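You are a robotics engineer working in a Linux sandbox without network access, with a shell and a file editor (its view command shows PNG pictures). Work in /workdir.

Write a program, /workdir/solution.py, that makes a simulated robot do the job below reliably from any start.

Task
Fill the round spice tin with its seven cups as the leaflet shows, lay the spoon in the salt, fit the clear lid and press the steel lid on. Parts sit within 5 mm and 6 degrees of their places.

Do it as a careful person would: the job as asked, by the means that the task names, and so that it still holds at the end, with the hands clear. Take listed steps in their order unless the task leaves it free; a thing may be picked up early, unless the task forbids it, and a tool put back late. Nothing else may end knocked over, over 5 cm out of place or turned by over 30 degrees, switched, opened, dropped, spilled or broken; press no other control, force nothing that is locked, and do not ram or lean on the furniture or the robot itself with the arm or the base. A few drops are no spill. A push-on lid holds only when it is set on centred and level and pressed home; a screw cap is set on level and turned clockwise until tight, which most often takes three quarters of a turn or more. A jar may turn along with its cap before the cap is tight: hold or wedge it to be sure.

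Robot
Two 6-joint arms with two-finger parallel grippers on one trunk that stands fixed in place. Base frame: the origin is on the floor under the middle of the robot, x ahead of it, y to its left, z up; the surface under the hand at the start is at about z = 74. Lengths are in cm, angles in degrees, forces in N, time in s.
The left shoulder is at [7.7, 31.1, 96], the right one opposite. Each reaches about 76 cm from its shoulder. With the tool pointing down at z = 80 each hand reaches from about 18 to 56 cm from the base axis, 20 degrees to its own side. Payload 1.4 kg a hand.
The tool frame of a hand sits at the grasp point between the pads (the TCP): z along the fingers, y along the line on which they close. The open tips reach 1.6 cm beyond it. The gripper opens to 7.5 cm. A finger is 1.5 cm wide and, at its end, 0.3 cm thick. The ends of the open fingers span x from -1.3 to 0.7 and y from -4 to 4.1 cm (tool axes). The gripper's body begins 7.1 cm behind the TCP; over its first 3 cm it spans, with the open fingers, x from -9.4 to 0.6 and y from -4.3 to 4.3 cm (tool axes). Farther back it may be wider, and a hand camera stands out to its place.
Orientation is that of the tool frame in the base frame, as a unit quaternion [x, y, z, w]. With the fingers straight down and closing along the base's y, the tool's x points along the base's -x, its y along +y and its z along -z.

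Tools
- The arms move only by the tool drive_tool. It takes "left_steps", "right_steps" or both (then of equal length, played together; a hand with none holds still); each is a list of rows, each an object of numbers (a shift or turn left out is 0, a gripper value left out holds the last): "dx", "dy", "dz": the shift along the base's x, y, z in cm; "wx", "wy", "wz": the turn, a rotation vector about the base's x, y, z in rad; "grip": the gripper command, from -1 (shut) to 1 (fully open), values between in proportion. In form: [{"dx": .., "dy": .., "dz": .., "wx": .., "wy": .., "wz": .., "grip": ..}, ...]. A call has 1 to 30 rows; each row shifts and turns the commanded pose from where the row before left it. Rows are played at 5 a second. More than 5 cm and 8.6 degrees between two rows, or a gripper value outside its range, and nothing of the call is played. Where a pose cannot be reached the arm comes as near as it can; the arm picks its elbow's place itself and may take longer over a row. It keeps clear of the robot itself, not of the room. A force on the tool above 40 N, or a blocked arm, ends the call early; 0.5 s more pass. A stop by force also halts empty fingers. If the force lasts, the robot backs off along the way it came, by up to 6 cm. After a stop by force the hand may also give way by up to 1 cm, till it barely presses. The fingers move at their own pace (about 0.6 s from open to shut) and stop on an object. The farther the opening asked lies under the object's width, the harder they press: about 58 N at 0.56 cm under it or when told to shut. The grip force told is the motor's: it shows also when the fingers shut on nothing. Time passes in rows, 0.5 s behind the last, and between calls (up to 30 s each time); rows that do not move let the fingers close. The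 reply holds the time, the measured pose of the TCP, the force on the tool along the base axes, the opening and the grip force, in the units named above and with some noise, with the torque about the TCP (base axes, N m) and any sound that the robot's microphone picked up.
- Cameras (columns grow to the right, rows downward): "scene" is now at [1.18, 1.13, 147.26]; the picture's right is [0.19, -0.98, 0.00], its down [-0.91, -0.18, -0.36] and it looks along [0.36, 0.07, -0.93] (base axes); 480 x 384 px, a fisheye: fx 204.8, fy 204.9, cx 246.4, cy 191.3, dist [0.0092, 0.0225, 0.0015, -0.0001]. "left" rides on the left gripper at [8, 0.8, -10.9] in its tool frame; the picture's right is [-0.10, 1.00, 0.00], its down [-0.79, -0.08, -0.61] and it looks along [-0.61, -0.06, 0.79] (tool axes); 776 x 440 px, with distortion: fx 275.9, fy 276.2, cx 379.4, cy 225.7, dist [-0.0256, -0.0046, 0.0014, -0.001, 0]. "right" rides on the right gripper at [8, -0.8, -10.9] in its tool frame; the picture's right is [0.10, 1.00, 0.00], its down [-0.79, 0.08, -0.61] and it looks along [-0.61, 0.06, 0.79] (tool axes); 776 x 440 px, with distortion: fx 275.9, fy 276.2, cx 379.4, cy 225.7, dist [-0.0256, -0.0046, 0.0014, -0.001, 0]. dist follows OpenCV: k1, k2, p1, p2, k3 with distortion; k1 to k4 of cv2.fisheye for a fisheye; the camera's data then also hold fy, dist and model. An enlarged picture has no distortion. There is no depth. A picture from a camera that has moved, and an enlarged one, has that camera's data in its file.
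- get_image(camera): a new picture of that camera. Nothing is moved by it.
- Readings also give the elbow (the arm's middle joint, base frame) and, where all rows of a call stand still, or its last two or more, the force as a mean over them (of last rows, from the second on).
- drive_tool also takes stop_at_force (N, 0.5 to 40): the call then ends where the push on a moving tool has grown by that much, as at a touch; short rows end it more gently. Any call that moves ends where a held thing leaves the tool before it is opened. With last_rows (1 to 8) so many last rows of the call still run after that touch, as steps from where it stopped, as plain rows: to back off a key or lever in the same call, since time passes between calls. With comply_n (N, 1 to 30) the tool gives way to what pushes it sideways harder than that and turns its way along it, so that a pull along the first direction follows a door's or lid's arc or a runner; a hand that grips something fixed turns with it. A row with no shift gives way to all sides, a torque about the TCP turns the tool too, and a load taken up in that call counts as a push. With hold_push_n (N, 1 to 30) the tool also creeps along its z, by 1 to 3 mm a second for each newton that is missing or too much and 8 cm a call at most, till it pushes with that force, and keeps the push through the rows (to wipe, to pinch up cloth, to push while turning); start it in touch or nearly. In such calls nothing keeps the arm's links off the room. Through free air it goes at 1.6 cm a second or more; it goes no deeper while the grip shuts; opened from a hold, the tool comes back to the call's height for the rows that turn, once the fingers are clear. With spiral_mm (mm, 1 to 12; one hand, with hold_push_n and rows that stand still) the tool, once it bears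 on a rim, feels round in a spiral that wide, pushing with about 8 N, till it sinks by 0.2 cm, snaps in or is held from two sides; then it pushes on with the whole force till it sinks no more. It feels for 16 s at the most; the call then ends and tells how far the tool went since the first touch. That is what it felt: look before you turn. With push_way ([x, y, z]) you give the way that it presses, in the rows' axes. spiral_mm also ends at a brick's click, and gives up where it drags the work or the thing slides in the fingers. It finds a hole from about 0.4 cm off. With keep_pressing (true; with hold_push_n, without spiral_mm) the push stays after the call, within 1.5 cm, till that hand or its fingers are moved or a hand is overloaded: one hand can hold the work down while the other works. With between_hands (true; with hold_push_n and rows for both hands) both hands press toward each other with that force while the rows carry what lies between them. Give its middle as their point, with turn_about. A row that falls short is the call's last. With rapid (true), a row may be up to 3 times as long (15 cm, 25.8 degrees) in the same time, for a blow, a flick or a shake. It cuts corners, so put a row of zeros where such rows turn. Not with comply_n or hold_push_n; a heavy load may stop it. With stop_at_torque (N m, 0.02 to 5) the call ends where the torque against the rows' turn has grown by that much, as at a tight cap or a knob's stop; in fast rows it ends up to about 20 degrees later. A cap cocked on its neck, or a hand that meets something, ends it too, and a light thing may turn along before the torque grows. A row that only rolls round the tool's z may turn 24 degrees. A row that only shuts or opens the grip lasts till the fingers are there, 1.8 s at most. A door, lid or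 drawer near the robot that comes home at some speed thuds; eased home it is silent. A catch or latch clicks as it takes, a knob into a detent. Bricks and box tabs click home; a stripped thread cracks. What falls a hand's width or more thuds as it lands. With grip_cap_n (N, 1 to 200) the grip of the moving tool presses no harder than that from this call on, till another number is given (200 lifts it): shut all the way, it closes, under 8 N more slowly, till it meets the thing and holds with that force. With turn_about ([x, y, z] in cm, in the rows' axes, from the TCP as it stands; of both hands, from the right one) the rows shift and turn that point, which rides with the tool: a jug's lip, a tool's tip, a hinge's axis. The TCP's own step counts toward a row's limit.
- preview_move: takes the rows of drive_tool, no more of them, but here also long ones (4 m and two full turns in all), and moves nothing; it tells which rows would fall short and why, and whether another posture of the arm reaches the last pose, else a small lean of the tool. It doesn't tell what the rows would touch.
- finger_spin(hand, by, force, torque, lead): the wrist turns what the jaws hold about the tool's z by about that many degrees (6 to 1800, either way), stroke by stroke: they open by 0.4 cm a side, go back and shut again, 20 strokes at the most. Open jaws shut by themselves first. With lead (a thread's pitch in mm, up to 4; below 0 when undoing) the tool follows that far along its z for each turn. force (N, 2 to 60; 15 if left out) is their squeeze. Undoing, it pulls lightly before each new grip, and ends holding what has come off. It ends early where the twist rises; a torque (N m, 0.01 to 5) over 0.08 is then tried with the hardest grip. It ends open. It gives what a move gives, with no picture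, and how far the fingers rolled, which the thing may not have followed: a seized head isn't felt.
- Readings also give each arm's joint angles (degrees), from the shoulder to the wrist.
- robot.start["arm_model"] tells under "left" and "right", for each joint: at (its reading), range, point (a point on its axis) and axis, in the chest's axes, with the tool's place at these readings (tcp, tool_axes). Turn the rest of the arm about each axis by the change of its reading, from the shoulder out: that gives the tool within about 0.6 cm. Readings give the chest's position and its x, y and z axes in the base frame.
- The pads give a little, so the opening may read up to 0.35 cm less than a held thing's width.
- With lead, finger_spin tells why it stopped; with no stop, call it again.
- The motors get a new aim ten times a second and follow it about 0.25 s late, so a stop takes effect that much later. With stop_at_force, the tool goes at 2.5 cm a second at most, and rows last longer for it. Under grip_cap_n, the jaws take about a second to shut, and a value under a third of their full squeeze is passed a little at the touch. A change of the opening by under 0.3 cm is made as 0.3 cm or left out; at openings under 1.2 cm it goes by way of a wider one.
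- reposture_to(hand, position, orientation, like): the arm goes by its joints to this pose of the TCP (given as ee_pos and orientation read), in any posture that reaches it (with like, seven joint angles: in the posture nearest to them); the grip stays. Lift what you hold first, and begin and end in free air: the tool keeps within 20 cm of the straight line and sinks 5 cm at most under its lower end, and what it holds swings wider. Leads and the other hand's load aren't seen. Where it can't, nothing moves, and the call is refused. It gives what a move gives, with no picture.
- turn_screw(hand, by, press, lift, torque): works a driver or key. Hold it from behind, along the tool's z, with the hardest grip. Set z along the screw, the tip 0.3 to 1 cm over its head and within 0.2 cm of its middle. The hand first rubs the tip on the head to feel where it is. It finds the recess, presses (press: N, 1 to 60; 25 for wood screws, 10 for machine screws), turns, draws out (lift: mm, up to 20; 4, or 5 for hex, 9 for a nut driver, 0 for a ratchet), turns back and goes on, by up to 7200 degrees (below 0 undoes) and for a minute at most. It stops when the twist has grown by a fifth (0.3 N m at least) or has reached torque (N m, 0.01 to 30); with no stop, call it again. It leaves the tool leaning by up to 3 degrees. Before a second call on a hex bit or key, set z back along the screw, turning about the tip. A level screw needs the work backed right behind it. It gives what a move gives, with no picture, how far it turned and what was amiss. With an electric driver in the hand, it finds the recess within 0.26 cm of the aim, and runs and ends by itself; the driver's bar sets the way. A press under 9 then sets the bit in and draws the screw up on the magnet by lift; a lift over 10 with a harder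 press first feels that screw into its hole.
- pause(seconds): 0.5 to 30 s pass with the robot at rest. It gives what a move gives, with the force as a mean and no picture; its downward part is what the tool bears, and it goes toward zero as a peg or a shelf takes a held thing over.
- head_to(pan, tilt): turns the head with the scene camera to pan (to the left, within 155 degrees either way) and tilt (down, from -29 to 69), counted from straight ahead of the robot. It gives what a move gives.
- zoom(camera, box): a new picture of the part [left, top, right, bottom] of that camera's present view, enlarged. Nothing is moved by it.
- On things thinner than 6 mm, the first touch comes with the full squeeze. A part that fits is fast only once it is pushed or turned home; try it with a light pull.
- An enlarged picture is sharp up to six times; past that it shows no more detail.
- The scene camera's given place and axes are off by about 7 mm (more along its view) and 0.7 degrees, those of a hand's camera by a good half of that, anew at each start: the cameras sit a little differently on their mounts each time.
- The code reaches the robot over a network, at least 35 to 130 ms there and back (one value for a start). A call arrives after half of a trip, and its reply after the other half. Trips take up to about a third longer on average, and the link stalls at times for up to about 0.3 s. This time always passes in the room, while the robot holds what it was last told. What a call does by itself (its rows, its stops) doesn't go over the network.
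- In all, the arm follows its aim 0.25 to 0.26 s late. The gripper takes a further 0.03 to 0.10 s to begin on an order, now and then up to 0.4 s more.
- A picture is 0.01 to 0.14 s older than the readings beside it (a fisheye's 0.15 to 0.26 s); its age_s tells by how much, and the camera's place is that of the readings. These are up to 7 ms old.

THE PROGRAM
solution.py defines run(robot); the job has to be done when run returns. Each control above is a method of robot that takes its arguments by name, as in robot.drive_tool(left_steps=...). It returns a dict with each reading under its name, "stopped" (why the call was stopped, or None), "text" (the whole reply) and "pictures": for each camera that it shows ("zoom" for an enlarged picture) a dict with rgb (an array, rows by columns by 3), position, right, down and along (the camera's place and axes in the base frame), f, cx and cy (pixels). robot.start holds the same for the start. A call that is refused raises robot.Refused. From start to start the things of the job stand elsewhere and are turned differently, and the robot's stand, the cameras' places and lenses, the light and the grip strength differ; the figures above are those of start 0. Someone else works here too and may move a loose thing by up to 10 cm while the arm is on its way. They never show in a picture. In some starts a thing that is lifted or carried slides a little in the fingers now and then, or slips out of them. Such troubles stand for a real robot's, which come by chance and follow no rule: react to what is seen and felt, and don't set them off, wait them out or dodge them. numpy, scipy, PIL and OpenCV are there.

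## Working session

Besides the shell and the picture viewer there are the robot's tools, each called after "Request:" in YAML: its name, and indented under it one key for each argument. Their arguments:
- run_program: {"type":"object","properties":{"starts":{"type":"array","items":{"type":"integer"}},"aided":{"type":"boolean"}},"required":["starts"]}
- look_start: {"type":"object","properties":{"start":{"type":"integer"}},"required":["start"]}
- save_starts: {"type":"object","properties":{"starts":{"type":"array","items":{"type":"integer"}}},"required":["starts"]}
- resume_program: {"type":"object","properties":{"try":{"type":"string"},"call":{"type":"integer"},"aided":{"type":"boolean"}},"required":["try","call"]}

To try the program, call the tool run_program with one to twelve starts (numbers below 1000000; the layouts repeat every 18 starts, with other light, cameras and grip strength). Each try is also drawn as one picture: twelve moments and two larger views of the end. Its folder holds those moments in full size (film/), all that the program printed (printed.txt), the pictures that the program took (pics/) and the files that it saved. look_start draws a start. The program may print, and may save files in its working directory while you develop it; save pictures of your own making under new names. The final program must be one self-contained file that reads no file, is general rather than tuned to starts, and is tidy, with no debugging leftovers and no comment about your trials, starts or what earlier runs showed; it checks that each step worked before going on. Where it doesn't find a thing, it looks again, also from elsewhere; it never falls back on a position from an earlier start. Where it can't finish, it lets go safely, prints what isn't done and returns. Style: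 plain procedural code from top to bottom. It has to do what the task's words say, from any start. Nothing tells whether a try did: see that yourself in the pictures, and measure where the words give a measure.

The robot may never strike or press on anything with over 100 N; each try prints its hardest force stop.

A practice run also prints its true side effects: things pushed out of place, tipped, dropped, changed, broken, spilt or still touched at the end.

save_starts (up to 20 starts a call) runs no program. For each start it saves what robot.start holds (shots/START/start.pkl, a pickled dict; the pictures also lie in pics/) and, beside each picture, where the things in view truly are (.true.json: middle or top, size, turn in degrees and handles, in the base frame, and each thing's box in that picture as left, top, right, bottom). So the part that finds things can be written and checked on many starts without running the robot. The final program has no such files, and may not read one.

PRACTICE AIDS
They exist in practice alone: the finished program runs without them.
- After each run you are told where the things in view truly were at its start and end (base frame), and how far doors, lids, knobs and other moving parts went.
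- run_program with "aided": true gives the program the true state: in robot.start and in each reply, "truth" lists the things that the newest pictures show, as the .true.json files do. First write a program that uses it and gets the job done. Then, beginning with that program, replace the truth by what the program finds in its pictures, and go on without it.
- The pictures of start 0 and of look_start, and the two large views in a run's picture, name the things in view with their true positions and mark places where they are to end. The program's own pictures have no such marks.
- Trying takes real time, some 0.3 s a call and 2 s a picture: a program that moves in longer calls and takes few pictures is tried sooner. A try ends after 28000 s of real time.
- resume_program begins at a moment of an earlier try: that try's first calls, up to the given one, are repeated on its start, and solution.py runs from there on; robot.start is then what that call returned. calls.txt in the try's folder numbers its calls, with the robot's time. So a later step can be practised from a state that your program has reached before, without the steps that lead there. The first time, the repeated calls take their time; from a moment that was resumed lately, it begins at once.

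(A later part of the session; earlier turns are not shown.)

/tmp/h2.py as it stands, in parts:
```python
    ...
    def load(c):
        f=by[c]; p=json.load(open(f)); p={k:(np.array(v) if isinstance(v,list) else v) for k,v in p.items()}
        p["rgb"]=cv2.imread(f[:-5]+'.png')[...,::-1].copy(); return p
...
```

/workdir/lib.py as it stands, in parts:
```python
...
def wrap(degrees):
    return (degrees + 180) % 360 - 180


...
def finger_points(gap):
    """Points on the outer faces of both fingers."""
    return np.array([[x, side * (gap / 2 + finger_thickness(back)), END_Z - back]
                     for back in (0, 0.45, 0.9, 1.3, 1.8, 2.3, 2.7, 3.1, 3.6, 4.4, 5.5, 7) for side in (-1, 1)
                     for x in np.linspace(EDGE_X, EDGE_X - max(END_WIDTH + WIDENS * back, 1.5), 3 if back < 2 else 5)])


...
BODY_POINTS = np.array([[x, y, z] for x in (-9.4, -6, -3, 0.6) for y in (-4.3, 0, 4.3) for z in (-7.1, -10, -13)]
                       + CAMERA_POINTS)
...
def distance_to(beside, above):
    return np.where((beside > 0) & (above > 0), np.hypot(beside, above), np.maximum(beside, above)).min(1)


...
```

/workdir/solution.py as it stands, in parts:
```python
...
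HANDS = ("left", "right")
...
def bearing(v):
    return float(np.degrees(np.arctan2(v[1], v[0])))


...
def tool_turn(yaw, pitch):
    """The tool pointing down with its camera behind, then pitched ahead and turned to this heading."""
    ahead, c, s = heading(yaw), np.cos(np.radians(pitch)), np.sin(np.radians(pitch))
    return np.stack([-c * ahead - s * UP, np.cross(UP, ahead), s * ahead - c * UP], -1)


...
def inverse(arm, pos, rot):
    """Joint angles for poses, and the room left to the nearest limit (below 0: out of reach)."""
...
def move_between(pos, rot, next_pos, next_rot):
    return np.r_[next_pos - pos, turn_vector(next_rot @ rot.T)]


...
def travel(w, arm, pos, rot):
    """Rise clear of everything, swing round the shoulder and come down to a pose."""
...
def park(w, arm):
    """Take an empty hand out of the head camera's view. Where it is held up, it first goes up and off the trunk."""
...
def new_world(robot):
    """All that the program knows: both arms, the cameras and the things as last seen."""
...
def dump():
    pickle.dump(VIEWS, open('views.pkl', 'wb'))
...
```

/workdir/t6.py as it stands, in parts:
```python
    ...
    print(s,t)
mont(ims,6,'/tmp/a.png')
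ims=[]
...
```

```bash
cd /workdir; python3 -c "
import json
d=json.load(open('runs/071_start90112/probe.json'))
print(type(d), len(d))
print(d[:3] if isinstance(d,list) else list(d.items())[:3])
"; diff <(python3 - <<'E'
print(open('solution.py').read()[-2500:])
E
) /dev/null | head -60; grep -n "====\|STOPPED" runs/070_start90112/log.txt | head -40
```

```text
<class 'list'> 384
[['left', -20, 76, -72.25865408679208, 0, 'left hand would fall short: row 1, 2, 3, 4, 5, 6, 7, 8, 9, 10, 11, 12, 13, 14, 15, 16, 17, 18, 19, 20, 21, 22, 23, 24, 25, 26, 27, 28, 29, 30 (row 1: joint 4 at its end (1 is at the shoulder); short by 11.3 cm and 14.0 degrees; no clear posture reaches the last pose from here)'], ['left', -20, 76, -72.25865408679208, 25, "left hand would fall short: row 15, 16, 17, 18, 19, 20, 21, 22, 23, 24, 25, 26, 27, 28, 29, 30 (row 15: the arm would meet the robot's body; short by 0.6 cm and 0.0 degrees; no clear posture reaches the last pose from here)"], ['left', -20, 76, -72.25865408679208, 45, "left hand would fall short: row 14, 15, 16, 17, 18, 19, 20, 21, 22, 23, 24, 25, 26, 27, 28, 29, 30 (row 14: the arm would meet the robot's body; short by 0.5 cm and 0.0 degrees; no clear posture reaches the last pose from here)"]]
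1,26d0
< a):
<     t = WW['w']['reply']['time'] if WW and 'reply' in WW['w'] else 0
<     LOG.append('%6.1f v%-3d ' % (t, len(VIEWS)) + ' '.join(('%.2f' % x if isinstance(x, float) else str(x)) for x in a))
<     with open('log.txt', 'a') as f: f.write(LOG[-1] + '\n')
< def dump():
<     pickle.dump(VIEWS, open('views.pkl', 'wb'))
< MODEL = {'left': {'at': [-33.03, 5.07, 0.0, 101.58, 72.81, 90.42, -33.05], 'range': [[-148.0, 173.0], [-88.0, 118.0], [0.0, 0.0], [2.0, 175.0], [-88.0, 88.0], [2.0, 178.0], [-118.0, 118.0]], 'point': [[6.0, 30.0, -4.09], [7.68, 31.09, 0.0], [7.68, 31.09, 0.0], [9.63, 32.36, 26.3], [30.75, 46.09, 25.02], [34.12, 48.28, 17.66], [30.83, 46.17, 14.09]], 'axis': [[0.0, 0.0, -1.0], [-0.545, 0.8384, 0.0], [0.0, 0.0, 0.0], [-0.545, 0.8384, 0.0], [-0.545, 0.8384, 0.0], [0.8384, 0.545, 0.0094], [-0.0039, -0.0112, 0.9999]], 'slides': [False, False, False, False, False, False, False], 'tcp': [26.48, 46.32, 0.98], 'tool_axes': [[-1.0, 0.0003, -0.0039], [0.0003, 0.9999, 0.0112], [0.0039, 0.0112, -0.9999]]}, 'right': {'at': [31.77, 17.0, 0.0, 87.02, 75.86, 89.55, 31.88], 'range': [[-148.0, 173.0], [-88.0, 118.0], [0.0, 0.0], [2.0, 175.0], [-88.0, 88.0], [2.0, 178.0], [-118.0, 118.0]], 'point': [[6.0, -30.0, -4.09], [7.7, -28.94, 0.0], [7.7, -28.94, 0.0], [14.26, -24.88, 25.25], [35.71, -11.6, 25.13], [39.08, -9.52, 17.74], [35.71, -11.57, 14.2]], 'axis': [[0.0, 0.0, 1.0], [-0.5265, 0.8502, 0.0], [0.0, 0.0, 0.0], [-0.5265, 0.8502, 0.0], [-0.5265, 0.8502, 0.0], [-0.8502, -0.5265, -0.002], [-0.0025, 0.0078, -1.0]], 'slides': [False, False, False, False, False, False, False], 'tcp': [31.28, -11.46, 1.11], 'tool_axes': [[-1.0, 0.0019, 0.0025], [0.002, 1.0, 0.0078], [-0.0025, 0.0078, -1.0]]}}
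< class Patched:
<     def __init__(self, robot):
<         self.r = robot
<         pics = {}
<         for c in ("scene", "left", "right"):
<             reply = robot.get_image(camera=c); pics[c] = reply["pictures"][c]
<         self.start = dict(robot.start, **robot.pause(seconds=0.5))
<         self.start.update(arm_model=MODEL, pictures=pics)
<     def __getattr__(self, k): return getattr(self.r, k)
< def run(robot):
<     try:
<         if "arm_model" not in robot.start or len(robot.start.get("pictures", {})) < 3: robot = Patched(robot)
<         real_run(robot)
<     except BaseException:
<         dbg(traceback.format_exc()); print(traceback.format_exc()[-900:])
<     import resource
<     dbg('END', 'mem', resource.getrusage(resource.RUSAGE_SELF).ru_maxrss // 1024, 'cpu', time.process_time())
<     dump()
< 
5:  20.1 v1   ==== salt cup right pitch 30 yaw 0 w 5.4 [-0.35  0.    0.82] room 0.60 [25.76 21.64 78.4 ] 154 -> [44.69 -7.15 78.6 ] 30 TIN
30:  59.8 v7   STOPPED the arm would meet the robot itself [1.6, 3.6, 1.8] [24.78 23.12 81.93] , approached as far as the arm can: row 1 (row 1: the arm would meet the robot's body; short by 0.7 cm and 0.0 degrees)
40:  78.7 v8   ==== salt cup right pitch 45 yaw 0 w 5.4 [-0.19  0.    0.96] room 0.60 [25.78 21.66 78.4 ] 140 -> [44.75 -7.17 78.6 ] 30 TIN
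46: 107.1 v11  ==== salt cup left pitch 20 yaw 0 w 5.4 [-0.56  0.    0.75] room 0.45 [25.79 21.66 78.4 ] -89 -> [44.75 -7.17 78.6 ] -45 TIN
54: 125.0 v13  STOPPED the arm would meet the robot itself [-0.5, -0.6, 2.7] [23.07 23.78 83.84] , approached as far as the arm can: row 1 (row 1: the arm would meet the robot's body; short by 0.4 cm and 0.0 degrees)
63: 139.0 v14  ==== salt cup left pitch 40 yaw 0 w 5.4 [-0.83  0.    0.91] room 0.41 [25.79 21.66 78.4 ] -104 -> [44.75 -7.17 78.6 ] -45 TIN
83: 160.9 v19  STOPPED the arm would meet the robot itself [-0.3, 0.7, 1.1] [24.53 23.21 81.33] , approached as far as the arm can: row 2 (row 2: the arm would meet the robot's body; short by 0.3 cm and 0.0 degrees)
93: 176.2 v20  ==== salt cup right pitch 15 yaw 0 w 5.4 [0.22 0.   0.73] room 0.25 [25.69 21.59 78.4 ] 86 -> [44.58 -7.08 78.6 ] 30 TIN
105: 198.1 v23  STOPPED the arm would meet the robot itself [1.9, 9.3, 2.1] [23.68 23.54 84.85] , approached as far as the arm can: row 1 (row 1: the arm would meet the robot's body; short by 0.6 cm and 2.0 degrees)
114: 215.5 v24  ==== salt cup left pitch 0 yaw 0 w 5.4 [0.45 0.   0.7 ] room 0.60 [25.76 21.66 78.4 ] -64 -> [28.26 -5.73 78.  ] 10 STOP
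163: 289.4 v32  ==== salt cup right pitch 15 yaw 0 w 5.4 [0.22 0.   0.73] room 0.60 [29.06 -5.63 78.  ] 120 -> [44.49 -7.05 78.6 ] 30 TIN
250: 382.0 v50  ==== fennel cup left pitch 10 yaw 0 w 5.4 [0.29 0.   0.71] room 0.60 [50.09 12.29 78.8 ] 15 -> [41.71 -2.11 78.6 ] -60 TIN
351: 483.3 v72  ==== fennel cup left pitch 10 yaw 0 w 4.0 [-0.05  0.    0.91] room 0.60 [41.5 -2.3 78.3] -55 -> [41.8  -2.17 78.3 ] -55 TIN
404: 550.8 v79  ==== chilli cup left pitch 35 yaw 0 w 5.4 [-0.77  0.    0.86] room 0.25 [57.81 28.4  78.4 ] -0 -> [47.56 -2.11 78.6 ] 40 TIN
488: 636.6 v93  ==== turmeric cup left pitch 35 yaw 0 w 5.4 [-0.07  0.    0.86] room 0.38 [51.24 37.53 78.4 ] 10 -> [50.47 -7.16 78.6 ] -10 TIN
583: 724.2 v111 ==== cumin cup left pitch 35 yaw 0 w 5.4 [-0.07  0.    0.86] room 0.38 [58.74 14.7  78.  ] -15 -> [ 47.57 -12.11  78.6 ] -75 TIN
677: 814.3 v130 ==== coriander cup left pitch 15 yaw 0 w 5.4 [0.22 0.   0.73] room 0.60 [39.94 21.02 78.8 ] -15 -> [28.23 -9.73 78.  ] -60 STOP
722: 884.6 v135 ==== coriander cup right pitch 5 yaw 0 w 5.4 [0.37 0.   0.7 ] room 0.36 [28.14 -9.57 78.  ] 45 -> [ 41.82 -12.12  78.6 ] 45 TIN
832: 988.1 v158 ==== mustard cup left pitch 15 yaw 0 w 5.4 [-0.13  0.    0.73] room 0.43 [31.37 31.89 78.8 ] -45 -> [38.87 -7.11 79.4 ] 0 TIN
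929:1097.1 v176 ==== little spice spoon right pitch -5 yaw -180 w 0.8 [-2.19  0.    0.91] room 0.46 [31.9   7.13 75.55] -121 -> [44.72 -5.85 77.35] -90 TIN
1018:1201.0 v190 ==== salt cup right pitch 15 yaw 0 w 4.0 [-0.02  0.    0.92] room 0.60 [44.78 -7.39 78.3 ] 90 -> [44.61 -7.15 78.3 ] 90 TIN
1076:1264.5 v198 ==== clear inner lid right pitch 0 yaw 0 w 2.0 [0.  0.  2.2] room 0.60 [ 31.97 -51.77  74.63] -40 -> [44.6  -7.15 78.7 ] -65 TIN
1150:1347.1 v212 ==== spice tin lid right pitch 10 yaw 0 w 2.0 [0.11 0.   2.24] room 0.60 [ 46.19 -29.2   75.36] 0 -> [44.63 -7.15 81.25] 30 TIN
```

```bash
cd /workdir; tail -c 3500 solution.py | head -c 100; grep -n "preview_move" -B22 -A12 solution.py | cut -c1-200 | tail -60; ls runs/071_start90112
```

```text
e one before is seen to have worked."""
    w = new_world(robot)
    steps = {"the cups in the tin":calls.txt
film
film.png
log.txt
pics
printed.txt
probe.json
solution.py
views.pkl
```

```bash
cd /workdir; python3 - <<'E'
import json,glob
for s in range(18):
    T={}
    for f in glob.glob(f'shots/{s}/*.true.json')+glob.glob(f'shots/{s}/pics/*.true.json'):
        d=json.load(open(f))
        for t in (d if isinstance(d,list) else d.get('things',[])):
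            T[t['name']]=t
    r=sorted((t['centre'][0],t['centre'][1],n) for n,t in T.items() if 'centre' in t)
    print(s,[(round(a,1),round(b,1),n[:8]) for a,b,n in r[:3]])
E
```

```text
0 [(27.2, 22.9, 'salt cup'), (27.6, 31.8, 'mustard '), (27.7, 3.9, 'little s')]
1 [(34.3, 18.3, 'salt cup'), (40.2, 5.7, 'little s'), (47.0, -58.9, 'clear in')]
2 [(39.7, 12.4, 'little s'), (39.8, -49.3, 'clear in'), (41.0, 26.5, 'turmeric')]
3 [(27.6, 42.9, 'coriande'), (29.5, 27.7, 'turmeric'), (34.4, 17.5, 'little s')]
4 [(25.2, 21.7, 'salt cup'), (30.2, 6.4, 'little s'), (30.2, 32.1, 'mustard ')]
5 [(38.3, 19.4, 'turmeric'), (39.3, 0.8, 'salt cup'), (39.8, 29.1, 'mustard ')]
6 [(41.0, 6.5, 'turmeric'), (44.4, -8.1, 'little s'), (50.0, -2.5, 'salt cup')]
7 [(38.2, 21.1, 'mustard '), (38.6, 10.7, 'turmeric'), (42.0, -71.8, 'clear in')]
8 [(28.5, 21.2, 'turmeric'), (30.2, 11.2, 'little s'), (30.6, -53.3, 'clear in')]
9 [(31.0, 15.2, 'little s'), (33.2, 37.5, 'mustard '), (36.0, 21.5, 'turmeric')]
10 [(20.1, 3.9, 'little s'), (23.1, 15.4, 'turmeric'), (25.4, 29.8, 'mustard ')]
11 [(30.4, 37.0, 'turmeric'), (31.3, 20.5, 'coriande'), (32.8, 11.5, 'little s')]
12 [(21.7, -8.1, 'little s'), (27.4, 16.0, 'mustard '), (27.9, 5.0, 'turmeric')]
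13 [(38.7, 24.7, 'mustard '), (41.0, 2.3, 'little s'), (41.5, -59.7, 'clear in')]
14 [(34.7, 0.2, 'little s'), (36.8, -36.4, 'spice ti'), (38.4, 31.2, 'mustard ')]
15 [(35.6, 11.6, 'little s'), (38.3, 33.8, 'mustard '), (44.2, 24.3, 'turmeric')]
16 [(31.0, 26.5, 'turmeric'), (34.1, 14.2, 'little s'), (34.2, -47.6, 'clear in')]
17 [(31.3, 2.4, 'little s'), (36.0, 19.9, 'turmeric'), (38.8, 28.2, 'mustard ')]
```

```bash
cd /workdir; grep -n "preview_move" -B22 -A12 runs/071_start90112/solution.py | cut -c1-200 | tail -60; cat build.py
```

```text
1829-    dump()
1830-
1831-
1832-import re, json
1833-def real_run(robot):
1834-    w = new_world(robot)
1835-    out = []
1836-    for hand in HANDS: park(w, w[hand])
1837-    for hand in HANDS:
1838-        arm = w[hand]
1839-        side = np.sign(arm["shoulder"][1])
1840-        travel(w, arm, np.array([36, 10 * side, 92]), tool_turn(-30 * side, 0))
1841-        for y in (-20, -8, 4, 14, 23, 32, 42):
1842-            if y * side < -24: continue
1843-            for z in (76, 80, 84, 88):
1844-                for dyaw, pitch in ((0, 0), (0, 25), (0, 45), (70, 0), (70, 30), (-70, 0), (-70, 30), (0, -25)):
1845-                    end = np.array([22.0, y, z])
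1846-                    yaw = bearing(end - arm["shoulder"]) + dyaw
1847-                    rot = tool_turn(yaw, pitch)
1848-                    first = move_between(arm["pos"], arm["rot"], np.array([31.0, y, z]), rot)
1849-                    rows = [dict(zip(("dx", "dy", "dz", "wx", "wy", "wz"), first.tolist()))] + [{"dx": -0.6}] * 29
1850-                    try:
1851:                        text = robot.preview_move(**{hand + "_steps": rows})["text"]
1852-                    except robot.Refused as e:
1853-                        text = "refused " + str(e)
1854-                    out.append([hand, y, z, yaw, pitch, text[-400:]])
1855-        park(w, arm)
1856-    json.dump(out, open("probe.json", "w"))
import sys,glob,re
final='--final' in sys.argv
extra=[a for a in sys.argv[1:] if a.endswith('.py')]
s=''.join(open(f).read() for f in sorted(glob.glob('src/*.py')))
if final:
    s='\n'.join(l for l in s.split('\n') if '#DBG' not in l)
else:
    s+=''.join('\n\n'+open(f).read() for f in extra)
    s=s.replace('def run(robot):','def real_run(robot):')+'\n\n'+open('src/05_dbg.txt').read()
open('lib.py' if '--lib' in sys.argv else 'solution.py','w').write(s)
```

```bash
cd /workdir; python3 build.py; cat >> solution.py <<'E'


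import re, json
def real_run(robot):
    w = new_world(robot)
    out = []
    rng = np.random.default_rng(1)
    for hand in HANDS: park(w, w[hand])
    for hand in HANDS:
        arm = w[hand]
        side = np.sign(arm["shoulder"][1])
        travel(w, arm, np.array([36, 10 * side, 92]), tool_turn(-30 * side, 0))
        n = 0
        while n < 600:
            y, z = rng.uniform(-28, 48) * side, rng.uniform(75, 90)
            end = np.array([22.0, y, z])
            yaw, pitch = bearing(end - arm["shoulder"]) + rng.uniform(-115, 115), rng.uniform(-15, 60)
            rot = tool_turn(yaw, pitch)
            if min(inverse(arm, np.array([x, y, z]), rot)[1] for x in (34, 28, 22)) < 2: continue
            n += 1
            first = move_between(arm["pos"], arm["rot"], np.array([34.0, y, z]), rot)
            rows = [dict(zip(("dx", "dy", "dz", "wx", "wy", "wz"), first.tolist()))] + [{"dx": -0.6}] * 29
            try:
                text = robot.preview_move(**{hand + "_steps": rows})["text"]
            except robot.Refused as e:
                text = "refused " + str(e)
            out.append([hand, y, z, yaw, pitch, text[-400:]])
        park(w, arm)
    json.dump(out, open("probe.json", "w"))
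E
```

```text
(no output)
```

Request:
run_program:
  starts: [90112]

```text
start 90112: the program ran to its end; ended at 170 s after 1216 calls; force stops 0; side effects: none; picture: runs/072_start90112/film.png
truly, at the start (base frame, cm): round spice tin middle [43.5, -7.0, 77.4], turned -90.0 degrees; salt cup middle [25.2, 21.7, 76.6], turned 74.0 degrees; turmeric cup middle [49.9, 37.2, 76.5], turned -21.0 degrees; chilli cup middle [56.2, 28.6, 76.4], turned -114.0 degrees; fennel cup middle [49.0, 12.5, 76.8], turned -90.0 degrees; mustard cup middle [30.2, 32.1, 76.8], turned -147.0 degrees; coriander cup middle [38.8, 21.2, 76.8], turned 44.0 degrees; cumin cup middle [57.4, 14.9, 76.0], turned -79.0 degrees; little spice spoon middle [30.2, 6.4, 75.0], turned -117.0 degrees; clear inner lid middle [30.8, -51.6, 75.5], turned 17.0 degrees; spice tin lid middle [44.8, -28.9, 76.1], turned 94.0 degrees; square beech board middle [40.0, 21.5, 74.4], turned -90.0 degrees; grey drying mat middle [40.7, -37.8, 74.2], turned -86.0 degrees; spice tin leaflet middle [73.7, -8.1, 87.3], turned -90.0 degrees
truly, at the end (base frame, cm): round spice tin middle [43.5, -7.0, 77.4], turned -90.0 degrees; salt cup middle [25.2, 21.7, 76.6], turned 74.0 degrees; turmeric cup middle [49.9, 37.2, 76.5], turned -21.0 degrees; chilli cup middle [56.2, 28.6, 76.4], turned -114.0 degrees; fennel cup middle [49.0, 12.5, 76.8], turned -90.0 degrees; mustard cup middle [30.2, 32.1, 76.8], turned -147.0 degrees; coriander cup middle [38.8, 21.2, 76.8], turned 44.0 degrees; cumin cup middle [57.4, 14.9, 76.0], turned -79.0 degrees; little spice spoon middle [30.2, 6.4, 75.0], turned -117.0 degrees; clear inner lid middle [30.8, -51.6, 75.5], turned 17.0 degrees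; spice tin lid middle [44.8, -28.9, 76.1], turned 94.0 degrees; grey drying mat middle [40.7, -37.8, 74.2], turned -86.0 degrees
```

```bash
cd /workdir; python3 build.py --lib; cat > g2.py <<'E'
import json,re,collections,numpy as np
from lib import *
d=json.load(open('runs/072_start90112/probe.json'))
c=collections.Counter()
S=[]
for h,y,z,yaw,pitch,t in d:
    m=re.search(r'\(row (\d+): ([^;]*); short by ([\d.]+)',t)
    if not m: c['free']+=1; S.append((h,y,z,yaw,pitch,16.6,'free')); continue
    c[re.sub(r'\d','',m.group(2))]+=1
    r=int(m.group(1))
    x=34-0.6*(r-1)
    if 'meet' in m.group(2) and r>1: S.append((h,y,z,yaw,pitch,x+0.3,m.group(2)))
    elif 'meet' in m.group(2): c['first']+=1
    elif r>1: S.append((h,y,z,yaw,pitch,x+0.6,'free'))
print(c)
import pickle; pickle.dump(S,open('/tmp/S.pkl','wb'))
H=np.r_[finger_points(7.5),BODY_POINTS]
import matplotlib; matplotlib.use('Agg'); import matplotlib.pyplot as plt
f,ax=plt.subplots(2,2,figsize=(16,11))
B=[s for s in S if s[6]!='free']
A=np.array([[s[1]*(1 if s[0]=='left' else -1),*s[2:6]] for s in B])
dm=[]
for s in B:
    p=np.array([s[5],s[1],s[2]])+H@tool_turn(s[3],s[4]).T
    dm.append(distance_to((p[:,0]-15)[None],(p[:,2]-86)[None])[0])
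dm=np.array(dm)
plt.colorbar(ax[0,0].scatter(A[:,0],A[:,1],c=A[:,4],cmap='jet'));ax[0,0].set_title('x by y,z')
plt.colorbar(ax[0,1].scatter(A[:,0],dm,c=A[:,1],cmap='jet'));ax[0,1].set_title('model dist by y')
plt.colorbar(ax[1,0].scatter(A[:,3],A[:,4],c=A[:,1],cmap='jet'));ax[1,0].set_title('x by pitch')
yw=np.array([wrap(s[3]) for s in B])
plt.colorbar(ax[1,1].scatter(yw,A[:,4],c=A[:,3],cmap='jet'));ax[1,1].set_title('x by yaw')
plt.savefig('/tmp/a.png',dpi=80)
E
python3 g2.py
```

```text
Counter({"the arm would meet the robot's body": 1015, 'free': 178, 'joint  at its end ( is at the shoulder)': 6, 'the arm would meet the other arm': 1})Traceback (most recent call last):
  File "/workdir/g2.py", line 18, in <module>
    import matplotlib; matplotlib.use('Agg'); import matplotlib.pyplot as plt
    ^^^^^^^^^^^^^^^^^
ModuleNotFoundError: No module named 'matplotlib'
```

```bash
cd /workdir; cat > g3.py <<'E'
import pickle,numpy as np
from lib import *
from scipy.optimize import least_squares, differential_evolution
S=pickle.load(open('/tmp/S.pkl','rb'))
B=[s for s in S if s[6]!='free' and 'body' in s[6]]
P=np.array([[s[5],s[1],s[2]] for s in B]); R=np.array([tool_turn(s[3],s[4]) for s in B])
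F=[s for s in S if s[6]=='free']
PF=np.array([[s[5],s[1],s[2]] for s in F]); RF=np.array([tool_turn(s[3],s[4]) for s in F])
H=np.r_[finger_points(7.5),BODY_POINTS]
p=P[:,None]+H@R.transpose(0,2,1)
dm=distance_to(p[...,0]-15,p[...,2]-86)
print('current model', np.percentile(dm,[1,10,50,90,99]))
for y0 in range(0,48,4):
    print(y0,end=': ')
    for z0 in range(75,90,3):
        m=(abs(P[:,1])>=y0)&(abs(P[:,1])<y0+4)&(P[:,2]>=z0)&(P[:,2]<z0+3)
        print('%5.1f..%5.1f'%(P[m,0].min(),P[m,0].max()) if m.any() else ' '*12,end='  ')
    print()
def dist(x,P,R):
    X,Z,sx,sy,sr,sz=x[:6]
    c=x[6:].reshape(-1,3)
    loc=np.c_[c[:,0],0*c[:,0],c[:,1]]
    p=P[:,None]+loc@R.transpose(0,2,1)
    def d2(a,b): return np.where((a>0)&(b>0),np.hypot(a,b),np.maximum(a,b))
    a=d2(p[...,0]-X,p[...,2]-Z)
    b=d2(np.hypot(p[...,0]-sx,abs(p[...,1])-sy)-sr,p[...,2]-sz)
    return (np.minimum(a,b)-c[:,2]).min(1)
def res(x): return np.r_[dist(x,P,R),np.minimum(dist(x,PF,RF),0),0.3*(x[0]-15)]
rng=np.random.default_rng(0)
best=[]
for n in (2,3,4,5):
    r=[]
    for k in range(40):
        x0=np.r_[15,86,6,30,9,100,np.c_[rng.uniform(-6,8,n),rng.uniform(-18,1,n),rng.uniform(3,7,n)].ravel()]
        o=least_squares(res,x0,loss='soft_l1',f_scale=0.3,max_nfev=80)
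        r.append((o.cost,o.x))
    c,x=min(r,key=lambda a:a[0])
    print(n,round(c,1),x[:6].round(1),x[6:].reshape(-1,3).round(1).tolist(),np.percentile(dist(x,P,R),[1,10,50,90,99]).round(2))
E
python3 g3.py
```

```text
current model [-2.68 -0.37  0.77  1.77  5.7 ]
0:  16.9.. 30.7   18.1.. 31.9   17.5.. 31.9   16.9.. 31.9   16.9.. 19.9  
4:  17.5.. 30.7   18.1.. 30.7   16.9.. 31.9   17.5.. 24.1   17.5.. 20.5  
8:  16.9.. 30.7   17.5.. 30.7   18.1.. 31.3   17.5.. 31.9   18.7.. 20.5  
12:  17.5.. 30.7   16.9.. 31.9   16.9.. 31.9   17.5.. 31.9   16.9.. 22.9  
16:  22.3.. 31.9   17.5.. 30.7   17.5.. 31.9   17.5.. 31.9   16.9.. 31.9  
20:  17.5.. 30.7   18.1.. 31.3   19.3.. 31.9   18.1.. 30.7   17.5.. 31.3  
24:  17.5.. 29.5   21.1.. 31.3   20.5.. 31.3   19.9.. 21.7   17.5.. 25.3  
28:  21.7.. 25.3   19.9.. 30.7   21.1.. 27.1   18.7.. 25.3   16.9.. 27.1  
32:  16.9.. 30.7   18.7.. 31.3   19.3.. 30.7   18.1.. 25.9   18.1.. 26.5  
36:  18.1.. 29.5   19.3.. 25.9   18.7.. 31.3   17.5.. 21.1   16.9.. 25.9  
40:  19.9.. 29.5   19.3.. 28.9   18.7.. 30.1   17.5.. 31.9   18.7.. 24.1  
44:  16.9.. 27.7   16.9.. 30.7   16.9.. 21.1   16.9.. 23.5   16.9.. 21.1  
2 170.1 [ 16.4  86.6   5.3  29.7   7.2 100.4] [[-3.7, -5.7, 6.6], [9.1, -12.3, 0.4]] [-2.8  -1.26  0.03  1.1   1.86]
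3 137.3 [ 19.9  88.6   5.6  29.6  10.  102.4] [[-1.7, -1.7, 0.4], [9.2, -11.3, -2.5], [-4.0, -8.0, 3.3]] [-2.7  -1.02  0.04  0.83  1.33]
4 127.0 [ 20.   88.3   5.8  29.6   9.9 101.9] [[-2.9, -7.2, 2.7], [9.1, -11.1, -2.4], [-1.6, -1.3, 0.4], [-5.9, -9.0, 2.8]] [-2.79 -1.07  0.03  0.7   1.26]
5 126.8 [ 20.   88.3   5.8  29.6   9.9 101.9] [[-5.9, -8.9, 2.8], [-2.9, -7.2, 2.7], [-4.9, -31.7, 0.4], [9.1, -11.1, -2.4], [-1.6, -1.3, 0.4]] [-2.79 -1.07  0.03  0.7   1.26]
```

```bash
cd /workdir; cat > g4.py <<'E'
import pickle,numpy as np
from lib import *
S=pickle.load(open('/tmp/S.pkl','rb'))
B=[s for s in S if s[6]!='free' and 'body' in s[6]]
B+= [('right',23.12,81.93,154,30,24.78,''),('left',23.78,83.84,-89,20,23.07,''),('left',23.21,81.33,-104,40,24.53,''),('right',23.54,84.85,86,15,23.68,'')]
P=np.array([[s[5],s[1],s[2]] for s in B]); R=np.array([tool_turn(s[3],s[4]) for s in B])
H=np.r_[finger_points(7.5),BODY_POINTS]
p=P[:,None]+H@R.transpose(0,2,1)
dm=distance_to(p[...,0]-15,p[...,2]-86)
rad=np.hypot(p[...,0]-6,abs(p[...,1])-30)
k=rad.argmin(1)
for i in list(np.argsort(-dm)[:70])+[-4,-3,-2,-1]:
    s=B[i]; print(s[0][0],P[i].round(1),'yaw %4.0f pitch %3.0f'%(wrap(s[3]),s[4]),'dm %.1f rad %.1f'%(dm[i],rad[i].min()),H[k[i]].round(1),p[i,k[i]].round(0))
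E
python3 g4.py
```

```text
l [25.3 27.7 89.5] yaw  -11 pitch  19 dm 9.4 rad 5.6 [ 10.1  -2.  -13.2] [11. 28. 99.]
l [27.1 30.  89. ] yaw   -0 pitch  24 dm 8.4 rad 6.5 [ 10.1   0.  -13.2] [13. 30. 97.]
l [25.9 28.5 87.9] yaw  -13 pitch  24 dm 7.2 rad 5.2 [ 10.1  -2.  -13.2] [11. 30. 96.]
l [24.7 30.7 85.3] yaw   11 pitch  13 dm 7.1 rad 5.7 [ 10.1   2.  -13.2] [12. 30. 96.]
l [22.3 32.1 90. ] yaw    2 pitch   7 dm 7.1 rad 4.7 [ 10.1  -2.  -13.2] [ 11.  30. 102.]
l [24.1 36.2 89.2] yaw   32 pitch  19 dm 6.9 rad 5.3 [ 10.1   2.  -13.2] [11. 31. 98.]
r [ 21.7 -34.5  89.4] yaw    7 pitch  30 dm 6.3 rad 4.5 [ 10.1   2.  -13.2] [  6. -34.  96.]
l [25.9 22.  88.6] yaw  -21 pitch  32 dm 6.1 rad 5.9 [ 10.1   0.  -13.2] [11. 28. 94.]
l [24.7 32.6 84.4] yaw    2 pitch  14 dm 6.0 rad 5.7 [ 10.1  -2.  -13.2] [12. 30. 95.]
l [21.7 34.2 86.6] yaw    0 pitch   7 dm 6.0 rad 4.6 [ 10.1  -2.  -13.2] [10. 32. 99.]
l [23.5 42.3 88.5] yaw   37 pitch  29 dm 5.7 rad 6.2 [ 10.1   0.  -13.2] [11. 33. 95.]
r [ 22.9 -23.3  83.5] yaw   10 pitch   9 dm 5.7 rad 5.9 [ 10.1  -2.  -13.2] [ 11. -27.  95.]
l [23.5 18.2 88.2] yaw  -33 pitch  31 dm 5.6 rad 5.7 [ 10.1   0.  -13.2] [11. 27. 94.]
r [24.8 23.1 81.9] yaw  154 pitch  30 dm 5.2 rad 15.4 [-9.4  0.  -7.1] [21. 25. 93.]
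r [ 22.3 -30.   81.7] yaw  -13 pitch   0 dm 5.2 rad 6.0 [ 10.1  -2.  -13.2] [ 12. -30.  95.]
r [ 22.3 -35.   87.6] yaw  -24 pitch   5 dm 5.1 rad 5.7 [ 10.1  -2.  -13.2] [ 11. -32. 100.]
r [ 25.9 -35.4  86.5] yaw  -23 pitch  28 dm 5.0 rad 5.4 [ 10.1  -2.  -13.2] [ 11. -31.  93.]
r [ 26.5 -28.1  88.5] yaw  -11 pitch  36 dm 4.9 rad 5.4 [ 10.1  -2.  -13.2] [ 10. -27.  93.]
r [ 21.1 -32.   82.7] yaw   -9 pitch  -6 dm 4.6 rad 6.3 [ 10.1   0.  -10.4] [ 12. -31.  94.]
l [26.5 35.5 89. ] yaw    7 pitch  40 dm 4.5 rad 4.9 [ 10.1  -2.  -13.2] [11. 32. 93.]
r [ 21.1 -33.1  86. ] yaw  -12 pitch  -4 dm 4.4 rad 6.1 [ 10.1   0.  -10.4] [ 12. -31.  97.]
r [ 22.3 -42.9  88.7] yaw  -57 pitch  28 dm 4.0 rad 6.5 [ 10.1  -2.  -13.2] [ 12. -31.  96.]
l [24.5 23.2 81.3] yaw -104 pitch  40 dm 3.8 rad 13.1 [-1.1 -6.5 -5.4] [19. 27. 86.]
r [ 20.5 -32.8  89.6] yaw  -42 pitch  44 dm 3.8 rad 4.6 [  0.6  -4.3 -13. ] [ 11. -30.  99.]
l [25.3 37.  88.3] yaw   36 pitch  40 dm 3.7 rad 5.1 [ 10.1   2.  -13.2] [11. 29. 92.]
r [ 27.1 -29.7  87.5] yaw  -11 pitch  38 dm 3.5 rad 5.1 [ 10.1  -2.  -13.2] [ 11. -29.  92.]
r [23.7 23.5 84.8] yaw   86 pitch  15 dm 3.5 rad 11.6 [-6.6  6.5 -5.4] [18. 29. 92.]
r [ 25.9 -36.7  87. ] yaw  -24 pitch  36 dm 3.5 rad 4.9 [ 10.1  -2.  -13.2] [ 11. -32.  92.]
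r [ 19.3 -34.6  83.7] yaw    2 pitch   0 dm 3.5 rad 4.2 [ 10.1   2.  -13.2] [  9. -33.  97.]
l [22.9 28.8 87.6] yaw   20 pitch  39 dm 3.4 rad 4.9 [ 10.1   2.  -11.8] [ 8. 25. 90.]
l [21.1 33.6 80.1] yaw   23 pitch  -0 dm 3.0 rad 5.3 [ 10.1   2.  -10.4] [11. 32. 91.]
r [ 19.9 -27.5  88. ] yaw   16 pitch  -8 dm 2.9 rad 5.5 [ 10.1   2.  -10.4] [ 11. -28. 100.]
r [26.5 12.1 78.7] yaw  133 pitch   8 dm 2.8 rad 18.8 [-9.4  4.3 -7.1] [18. 15. 87.]
l [26.5 -2.5 75. ] yaw -130 pitch   7 dm 2.7 rad 25.8 [-9.4  0.  -7.1] [21. -9. 83.]
r [ 20.5 -46.3  89.1] yaw  -54 pitch  29 dm 2.7 rad 6.4 [ 10.1  -2.  -13.2] [ 10. -35.  96.]
r [ 19.9 -23.2  84.8] yaw   20 pitch  -3 dm 2.7 rad 5.9 [ 10.1  -2.  -10.4] [ 12. -28.  96.]
r [ 19.9 -19.5  85.9] yaw   10 pitch  32 dm 2.6 rad 5.8 [ 10.1  -2.  -13.2] [  5. -24.  92.]
l [26.5 19.2 75.8] yaw -133 pitch   8 dm 2.6 rad 15.8 [-6.6 -6.5 -5.4] [18. 19. 82.]
l [24.7 10.2 75.6] yaw -143 pitch  24 dm 2.6 rad 20.6 [-4.8 -6.5 -5.4] [19. 14. 82.]
r [ 19.3 -28.3  89.6] yaw  -50 pitch  49 dm 2.6 rad 5.5 [ 0.7 -6.5 -5.4] [ 11. -29.  93.]
l [19.9 30.8 88.7] yaw   38 pitch  24 dm 2.6 rad 5.9 [  7.3   2.  -11.8] [10. 25. 97.]
l [26.5  3.5 75.5] yaw -132 pitch   7 dm 2.6 rad 26.9 [ 0.7 -6.5 -5.4] [23.  9. 81.]
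r [27.7  5.3 77.4] yaw  130 pitch  -8 dm 2.6 rad 21.8 [ -9.4   0.  -13. ] [21. 14. 89.]
r [28.3 -3.4 80.6] yaw  137 pitch -12 dm 2.6 rad 27.6 [ -9.4  -4.3 -13. ] [23.  8. 91.]
l [27.7  8.9 81.7] yaw -134 pitch -10 dm 2.6 rad 23.8 [ 0.7 -6.5 -5.4] [23. 13. 87.]
l [22.9 18.3 88.7] yaw  -18 pitch  47 dm 2.5 rad 4.9 [ 10.1   2.  -13.2] [ 8. 25. 90.]
r [27.1 -5.8 81. ] yaw  123 pitch -12 dm 2.5 rad 26.0 [ 0.7  6.5 -5.4] [21. -9. 86.]
l [27.1  6.1 80.5] yaw -146 pitch   0 dm 2.5 rad 25.1 [-4.8 -6.5 -5.4] [20.  9. 86.]
l [27.1 -9.  79.7] yaw -140 pitch   2 dm 2.5 rad 20.5 [-9.4  4.3 -7.1] [ 23. -18.  87.]
l [23.1 23.8 83.8] yaw  -89 pitch  20 dm 2.5 rad 11.2 [ 0.7 -6.5 -5.4] [17. 26. 89.]
r [ 25.9 -17.   75.4] yaw  123 pitch  11 dm 2.5 rad 17.3 [-1.1  6.5 -5.4] [ 20. -20.  81.]
l [24.1 -8.6 78.4] yaw -159 pitch  18 dm 2.5 rad 20.1 [-9.4  4.3 -7.1] [ 19. -15.  88.]
r [ 18.7 -33.8  87. ] yaw   -3 pitch -13 dm 2.5 rad 5.5 [ 10.1   2.  -10.4] [ 11. -31.  99.]
r [ 18.7 -31.5  89.3] yaw   33 pitch  36 dm 2.4 rad 4.2 [  0.6   4.3 -13. ] [ 10. -32. 100.]
r [ 21.1 -39.5  87.4] yaw  -57 pitch  34 dm 2.4 rad 5.5 [ 10.1  -2.  -13.2] [ 11. -27.  93.]
r [ 25.3 -33.8  88.2] yaw  -28 pitch  45 dm 2.4 rad 4.3 [ 10.1  -2.  -13.2] [ 10. -28.  90.]
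l [25.9 35.7 79.1] yaw  129 pitch  10 dm 2.4 rad 12.9 [-6.6  6.5 -5.4] [17. 36. 86.]
r [27.7  0.2 80.2] yaw  134 pitch  -9 dm 2.4 rad 25.2 [ -9.4  -4.3 -13. ] [23. 11. 92.]
r [24.7 16.2 77. ] yaw  120 pitch  27 dm 2.4 rad 16.9 [-9.4  4.3 -7.1] [18. 19. 88.]
l [27.1 -1.7 76.8] yaw -124 pitch -11 dm 2.4 rad 23.7 [ -9.4   0.  -13. ] [ 21. -11.  88.]
r [ 23.5 -22.3  85.4] yaw   32 pitch  34 dm 2.4 rad 3.3 [ 10.1   2.  -13.2] [  9. -29.  91.]
r [ 18.1 -34.6  89.3] yaw   28 pitch  43 dm 2.3 rad 5.4 [ 0.7  6.5 -5.4] [ 11. -31.  93.]
l [27.1 18.3 78.9] yaw -124 pitch -12 dm 2.3 rad 17.5 [-1.1 -6.5 -5.4] [20. 20. 84.]
r [ 26.5 -15.8  76.1] yaw  122 pitch  -4 dm 2.3 rad 18.5 [ 0.7  6.5 -5.4] [ 21. -19.  81.]
l [22.9  4.  75.4] yaw -135 pitch  41 dm 2.3 rad 23.9 [ 0.7 -6.5 -5.4] [21. 12. 79.]
l [19.3 26.  90. ] yaw  -77 pitch  30 dm 2.3 rad 6.6 [ 0.7 -6.5 -5.4] [12. 28. 94.]
l [21.1 37.5 86. ] yaw   48 pitch   7 dm 2.3 rad 5.9 [ 10.1   2.  -13.2] [12. 30. 98.]
l [26.5 18.6 75.6] yaw -129 pitch   1 dm 2.3 rad 16.6 [-4.8 -6.5 -5.4] [18. 19. 81.]
r [27.7  1.3 80.2] yaw  134 pitch -11 dm 2.3 rad 24.0 [ -9.4  -4.3 -13. ] [23. 13. 91.]
l [25.3 -6.8 75.7] yaw -127 pitch  17 dm 2.2 rad 23.2 [-9.4  0.  -7.1] [ 21. -12.  85.]
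r [24.8 23.1 81.9] yaw  154 pitch  30 dm 5.2 rad 15.4 [-9.4  0.  -7.1] [21. 25. 93.]
l [23.1 23.8 83.8] yaw  -89 pitch  20 dm 2.5 rad 11.2 [ 0.7 -6.5 -5.4] [17. 26. 89.]
l [24.5 23.2 81.3] yaw -104 pitch  40 dm 3.8 rad 13.1 [-1.1 -6.5 -5.4] [19. 27. 86.]
r [23.7 23.5 84.8] yaw   86 pitch  15 dm 3.5 rad 11.6 [-6.6  6.5 -5.4] [18. 29. 92.]
```

```bash
cd /workdir; sed -n 5,113p runs/070_start90112/log.txt | grep -v "creep" | cut -c1-220; cat runs/070_start90112/calls.txt | sed -n 1,60p | cut -c1-200
```

```text
  20.1 v1   ==== salt cup right pitch 30 yaw 0 w 5.4 [-0.35  0.    0.82] room 0.60 [25.76 21.64 78.4 ] 154 -> [44.69 -7.15 78.6 ] 30 TIN
  47.5 v2   fingers right [-0.12  0.11  0.31] [0.44]
  47.5 v3      fix [ 0.88 -1.64 -1.23] [7.92 9.93 4.02] cover 0.98
  49.6 v3   gap 7.50 7.50 0.10 [-1.0, -1.2, 0.7]
  49.6 v3      reach 0.00 12.91
  50.9 v3   go 1 [ 0.21 -0.17  0.25] 0.29
  52.1 v4      fix [-0.6   0.07  0.3 ] [ 0.65 -0.19  0.1 ] cover 0.69
  52.1 v4      reach 0.00 10.50
  52.1 v4   stage 3.50 0.69 est [25.1  21.42 81.74]
  53.3 v4   go 1 [ 0.01 -0.06  0.21] 0.10
  53.3 v5      fix [-0.03  0.1   0.  ] [0.11 0.01 0.03] cover 0.70
  53.3 v5      reach 0.00 10.75
  53.3 v5   stage 3.50 0.16 est [25.77 21.79 81.74]
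  53.3 v5   go 0 [-0.   -0.14  0.  ] 0.14
  55.5 v6      fix [-0.13  0.26  0.02] [-0.26  0.12 -0.03] cover 0.71
  55.5 v6      reach 0.00 12.72
  55.5 v6   stage 1.60 0.37 est [25.65 21.99 80.09]
  57.8 v6   go 2 [ 0.08 -0.01 -0.07] 0.09
  57.8 v7      fix [ 0.18 -0.02 -0.11] [-0.   -0.08 -0.02] cover 0.75
  57.8 v7      reach 0.00 12.82
  57.8 v7   stage 1.60 0.14 est [25.89 21.6  80.01]
  59.8 v7   STOPPED the arm would meet the robot itself [1.6, 3.6, 1.8] [24.78 23.12 81.93] , approached as far as the arm can: row 1 (row 1: the arm would meet the robot's body; short by 0.7 cm and 0.0 degrees)
right join
  78.7 v7   gap 7.50 7.50 0.00 [0.7, -1.8, 0.0]
  78.7 v8   cups [0.02 0.1  0.1  0.28 0.04 0.16 0.07] [0 4 3 5 1 6 2] [0.7  0.87 0.64 0.9  1.   0.81 0.71] [-0.02  0.02  0.01]
  78.7 v8   SURVEY [44.75 -7.17 80.8 ] 0.77
  78.7 v8   ==== salt cup right pitch 45 yaw 0 w 5.4 [-0.19  0.    0.96] room 0.60 [25.78 21.66 78.4 ] 140 -> [44.75 -7.17 78.6 ] 30 TIN
  93.2 v9   fingers right [-0.13  0.11  0.3 ] [0.4]
  93.2 v10  NOT SEEN 0.52 [-0.2   1.17  0.05] 5.34
 107.1 v10  gap 7.50 7.50 0.00 [0.4, -0.8, -1.0]
 107.1 v11  cups [0.02 0.09 0.1  0.29 0.03 0.16 0.07] [0 4 3 5 1 6 2] [0.72 0.88 0.65 0.91 0.99 0.81 0.71] [-0.01  0.01  0.  ]
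 107.1 v11  SURVEY [44.75 -7.17 80.8 ] 0.76
 107.1 v11  ==== salt cup left pitch 20 yaw 0 w 5.4 [-0.56  0.    0.75] room 0.45 [25.79 21.66 78.4 ] -89 -> [44.75 -7.17 78.6 ] -45 TIN
 118.3 v12  fingers left [-0.3   0.55  0.46] [0.61]
 118.3 v13     fix [1.34 0.02 0.  ] [11.41  9.04  3.48] cover 0.89
 120.5 v13  gap 7.50 7.50 0.00 [0.7, -0.2, 0.8]
 120.5 v13     reach 0.01 4.33
 121.8 v13  go 1 [-0.12 -0.   -0.28] 0.17
 125.0 v13  STOPPED the arm would meet the robot itself [-0.5, -0.6, 2.7] [23.07 23.78 83.84] , approached as far as the arm can: row 1 (row 1: the arm would meet the robot's body; short by 0.4 cm and 0.0 degrees)
right_ee_p
 139.0 v13  gap 7.50 7.50 0.00 [1.0, -0.8, -0.8]
 139.0 v14  cups [0.02 0.1  0.1  0.3  0.03 0.16 0.07] [0 4 3 5 1 6 2] [0.7  0.88 0.65 0.9  0.99 0.81 0.71] [-0.01  0.02  0.01]
 139.0 v14  SURVEY [44.75 -7.17 80.8 ] 0.77
 139.0 v14  ==== salt cup left pitch 40 yaw 0 w 5.4 [-0.83  0.    0.91] room 0.41 [25.79 21.66 78.4 ] -104 -> [44.75 -7.17 78.6 ] -45 TIN
 150.4 v15  fingers left [-0.3   0.55  0.45] [0.55]
 150.4 v16     fix [ 0.86 -0.49 -1.18] [11.3   8.94  4.19] cover 0.58
 152.5 v16  gap 7.50 7.50 0.00 [-0.4, -0.6, 1.8]
 152.5 v16     reach 0.01 1.60
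 153.9 v16  go 1 [ 0.01 -0.09  0.03] 0.09
 156.3 v17     fix [-0.26  0.09  0.76] [1.87 0.93 0.56] cover 0.55
 156.3 v17     reach 0.01 -1.99
 156.3 v17  stage 3.50 0.43 est [25.74 21.37 82.6 ]
 157.4 v17  go 1 [ 0.07  0.13 -0.17] 0.16
 157.4 v18     fix [-0.04  0.79  0.79] [ 1.25 -0.47  0.11] cover 0.76
 157.4 v18     reach 0.01 -0.69
 157.4 v18  stage 3.50 0.67 est [25.61 22.18 82.87]
 158.6 v18  go 1 [-0.09  0.07  0.02] 0.11
 158.6 v19     fix [-0.12  0.57  0.12] [0.68 0.23 0.18] cover 0.98
 158.6 v19     reach 0.01 0.66
 158.6 v19  stage 3.50 0.41 est [25.74 22.06 82.05]
 159.9 v19  go 1 [-0.11  0.03  0.12] 0.12
 160.9 v19  STOPPED the arm would meet the robot itself [-0.3, 0.7, 1.1] [24.53 23.21 81.33] , approached as far as the arm can: row 2 (row 2: the arm would meet the robot's body; short by 0.3 cm and 0.0 degrees)
right_ee_p
 176.2 v19  gap 7.50 7.50 0.00 [-0.1, -1.5, -1.3]
 176.2 v20  cups [0.01 0.1  0.09 0.29 0.04 0.17 0.06] [0 4 3 5 1 6 2] [0.72 0.87 0.66 0.88 1.   0.8  0.7 ] [-0.02  0.    0.02]
 176.2 v20  SURVEY [44.58 -7.08 80.8 ] 0.74
 176.2 v20  ==== salt cup right pitch 15 yaw 0 w 5.4 [0.22 0.   0.73] room 0.25 [25.69 21.59 78.4 ] 86 -> [44.58 -7.08 78.6 ] 30 TIN
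 191.0 v21  fingers right [-0.13  0.11  0.31] [0.4]
 191.0 v22     fix [-0.31  0.07 -0.83] [ 7.11 11.38  3.05] cover 0.74
 193.2 v22  gap 7.50 7.50 0.00 [-0.1, 0.6, -0.5]
 193.2 v22     reach 0.00 11.51
 194.6 v22  go 1 [0.22 0.23 0.4 ] 0.36
 197.0 v23     fix [-0.14 -0.01  0.05] [0.94 2.08 0.5 ] cover 0.98
 197.0 v23     reach 0.00 9.77
 197.0 v23  stage 3.50 0.28 est [25.54 21.7  82.49]
 197.0 v23  go 0 [ 0.12 -0.09  0.  ] 0.21
 198.1 v23  STOPPED the arm would meet the robot itself [1.9, 9.3, 2.1] [23.68 23.54 84.85] , approached as far as the arm can: row 1 (row 1: the arm would meet the robot's body; short by 0.6 cm and 2.0 degrees)
right join
 215.5 v23  gap 7.50 7.50 0.10 [0.6, -1.2, -0.4]
 215.5 v24  cups [0.02 0.1  0.08 0.27 0.05 0.16 0.07] [0 4 3 5 1 6 2] [0.71 0.87 0.64 0.89 1.   0.82 0.7 ] [-0.02  0.    0.  ]
 215.5 v24  SURVEY [44.7  -7.15 80.8 ] 0.76
1 6.6 s drive_tool
2 7.6 s drive_tool
3 9.2 s drive_tool
4 15.8 s drive_tool
5 18.4 s drive_tool
6 20.1 s drive_tool
7 21.5 s head_to
8 22.6 s pause
9 22.7 s get_image
10 22.8 s zoom
11 22.9 s zoom
12 23.0 s zoom
13 23.1 s zoom
14 23.2 s zoom
15 23.3 s zoom
16 23.4 s zoom
17 23.5 s zoom
18 42.6 s drive_tool
19 47.5 s drive_tool
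20 47.5 s zoom
21 47.8 s zoom
22 49.6 s drive_tool
23 50.9 s drive_tool
24 52.1 s drive_tool
25 52.2 s zoom
26 53.3 s drive_tool
27 53.4 s zoom
28 54.5 s drive_tool
29 55.5 s drive_tool
30 55.6 s zoom
31 56.8 s drive_tool
32 57.8 s drive_tool
33 57.9 s zoom
34 59.0 s drive_tool
35 59.8 s drive_tool
36 61.0 s drive_tool
37 62.0 s drive_tool
38 63.1 s drive_tool
39 64.3 s drive_tool
40 65.3 s drive_tool
41 71.9 s drive_tool
42 77.1 s drive_tool
43 78.7 s drive_tool
44 78.8 s zoom
45 78.9 s zoom
46 79.0 s zoom
47 79.1 s zoom
48 79.2 s zoom
49 79.3 s zoom
50 79.4 s zoom
51 79.5 s zoom
52 88.6 s drive_tool
53 93.2 s drive_tool
54 93.3 s zoom
55 93.6 s zoom
56 100.5 s drive_tool
57 105.5 s drive_tool
58 107.1 s drive_tool
59 107.2 s zoom
60 107.3 s zoom
```

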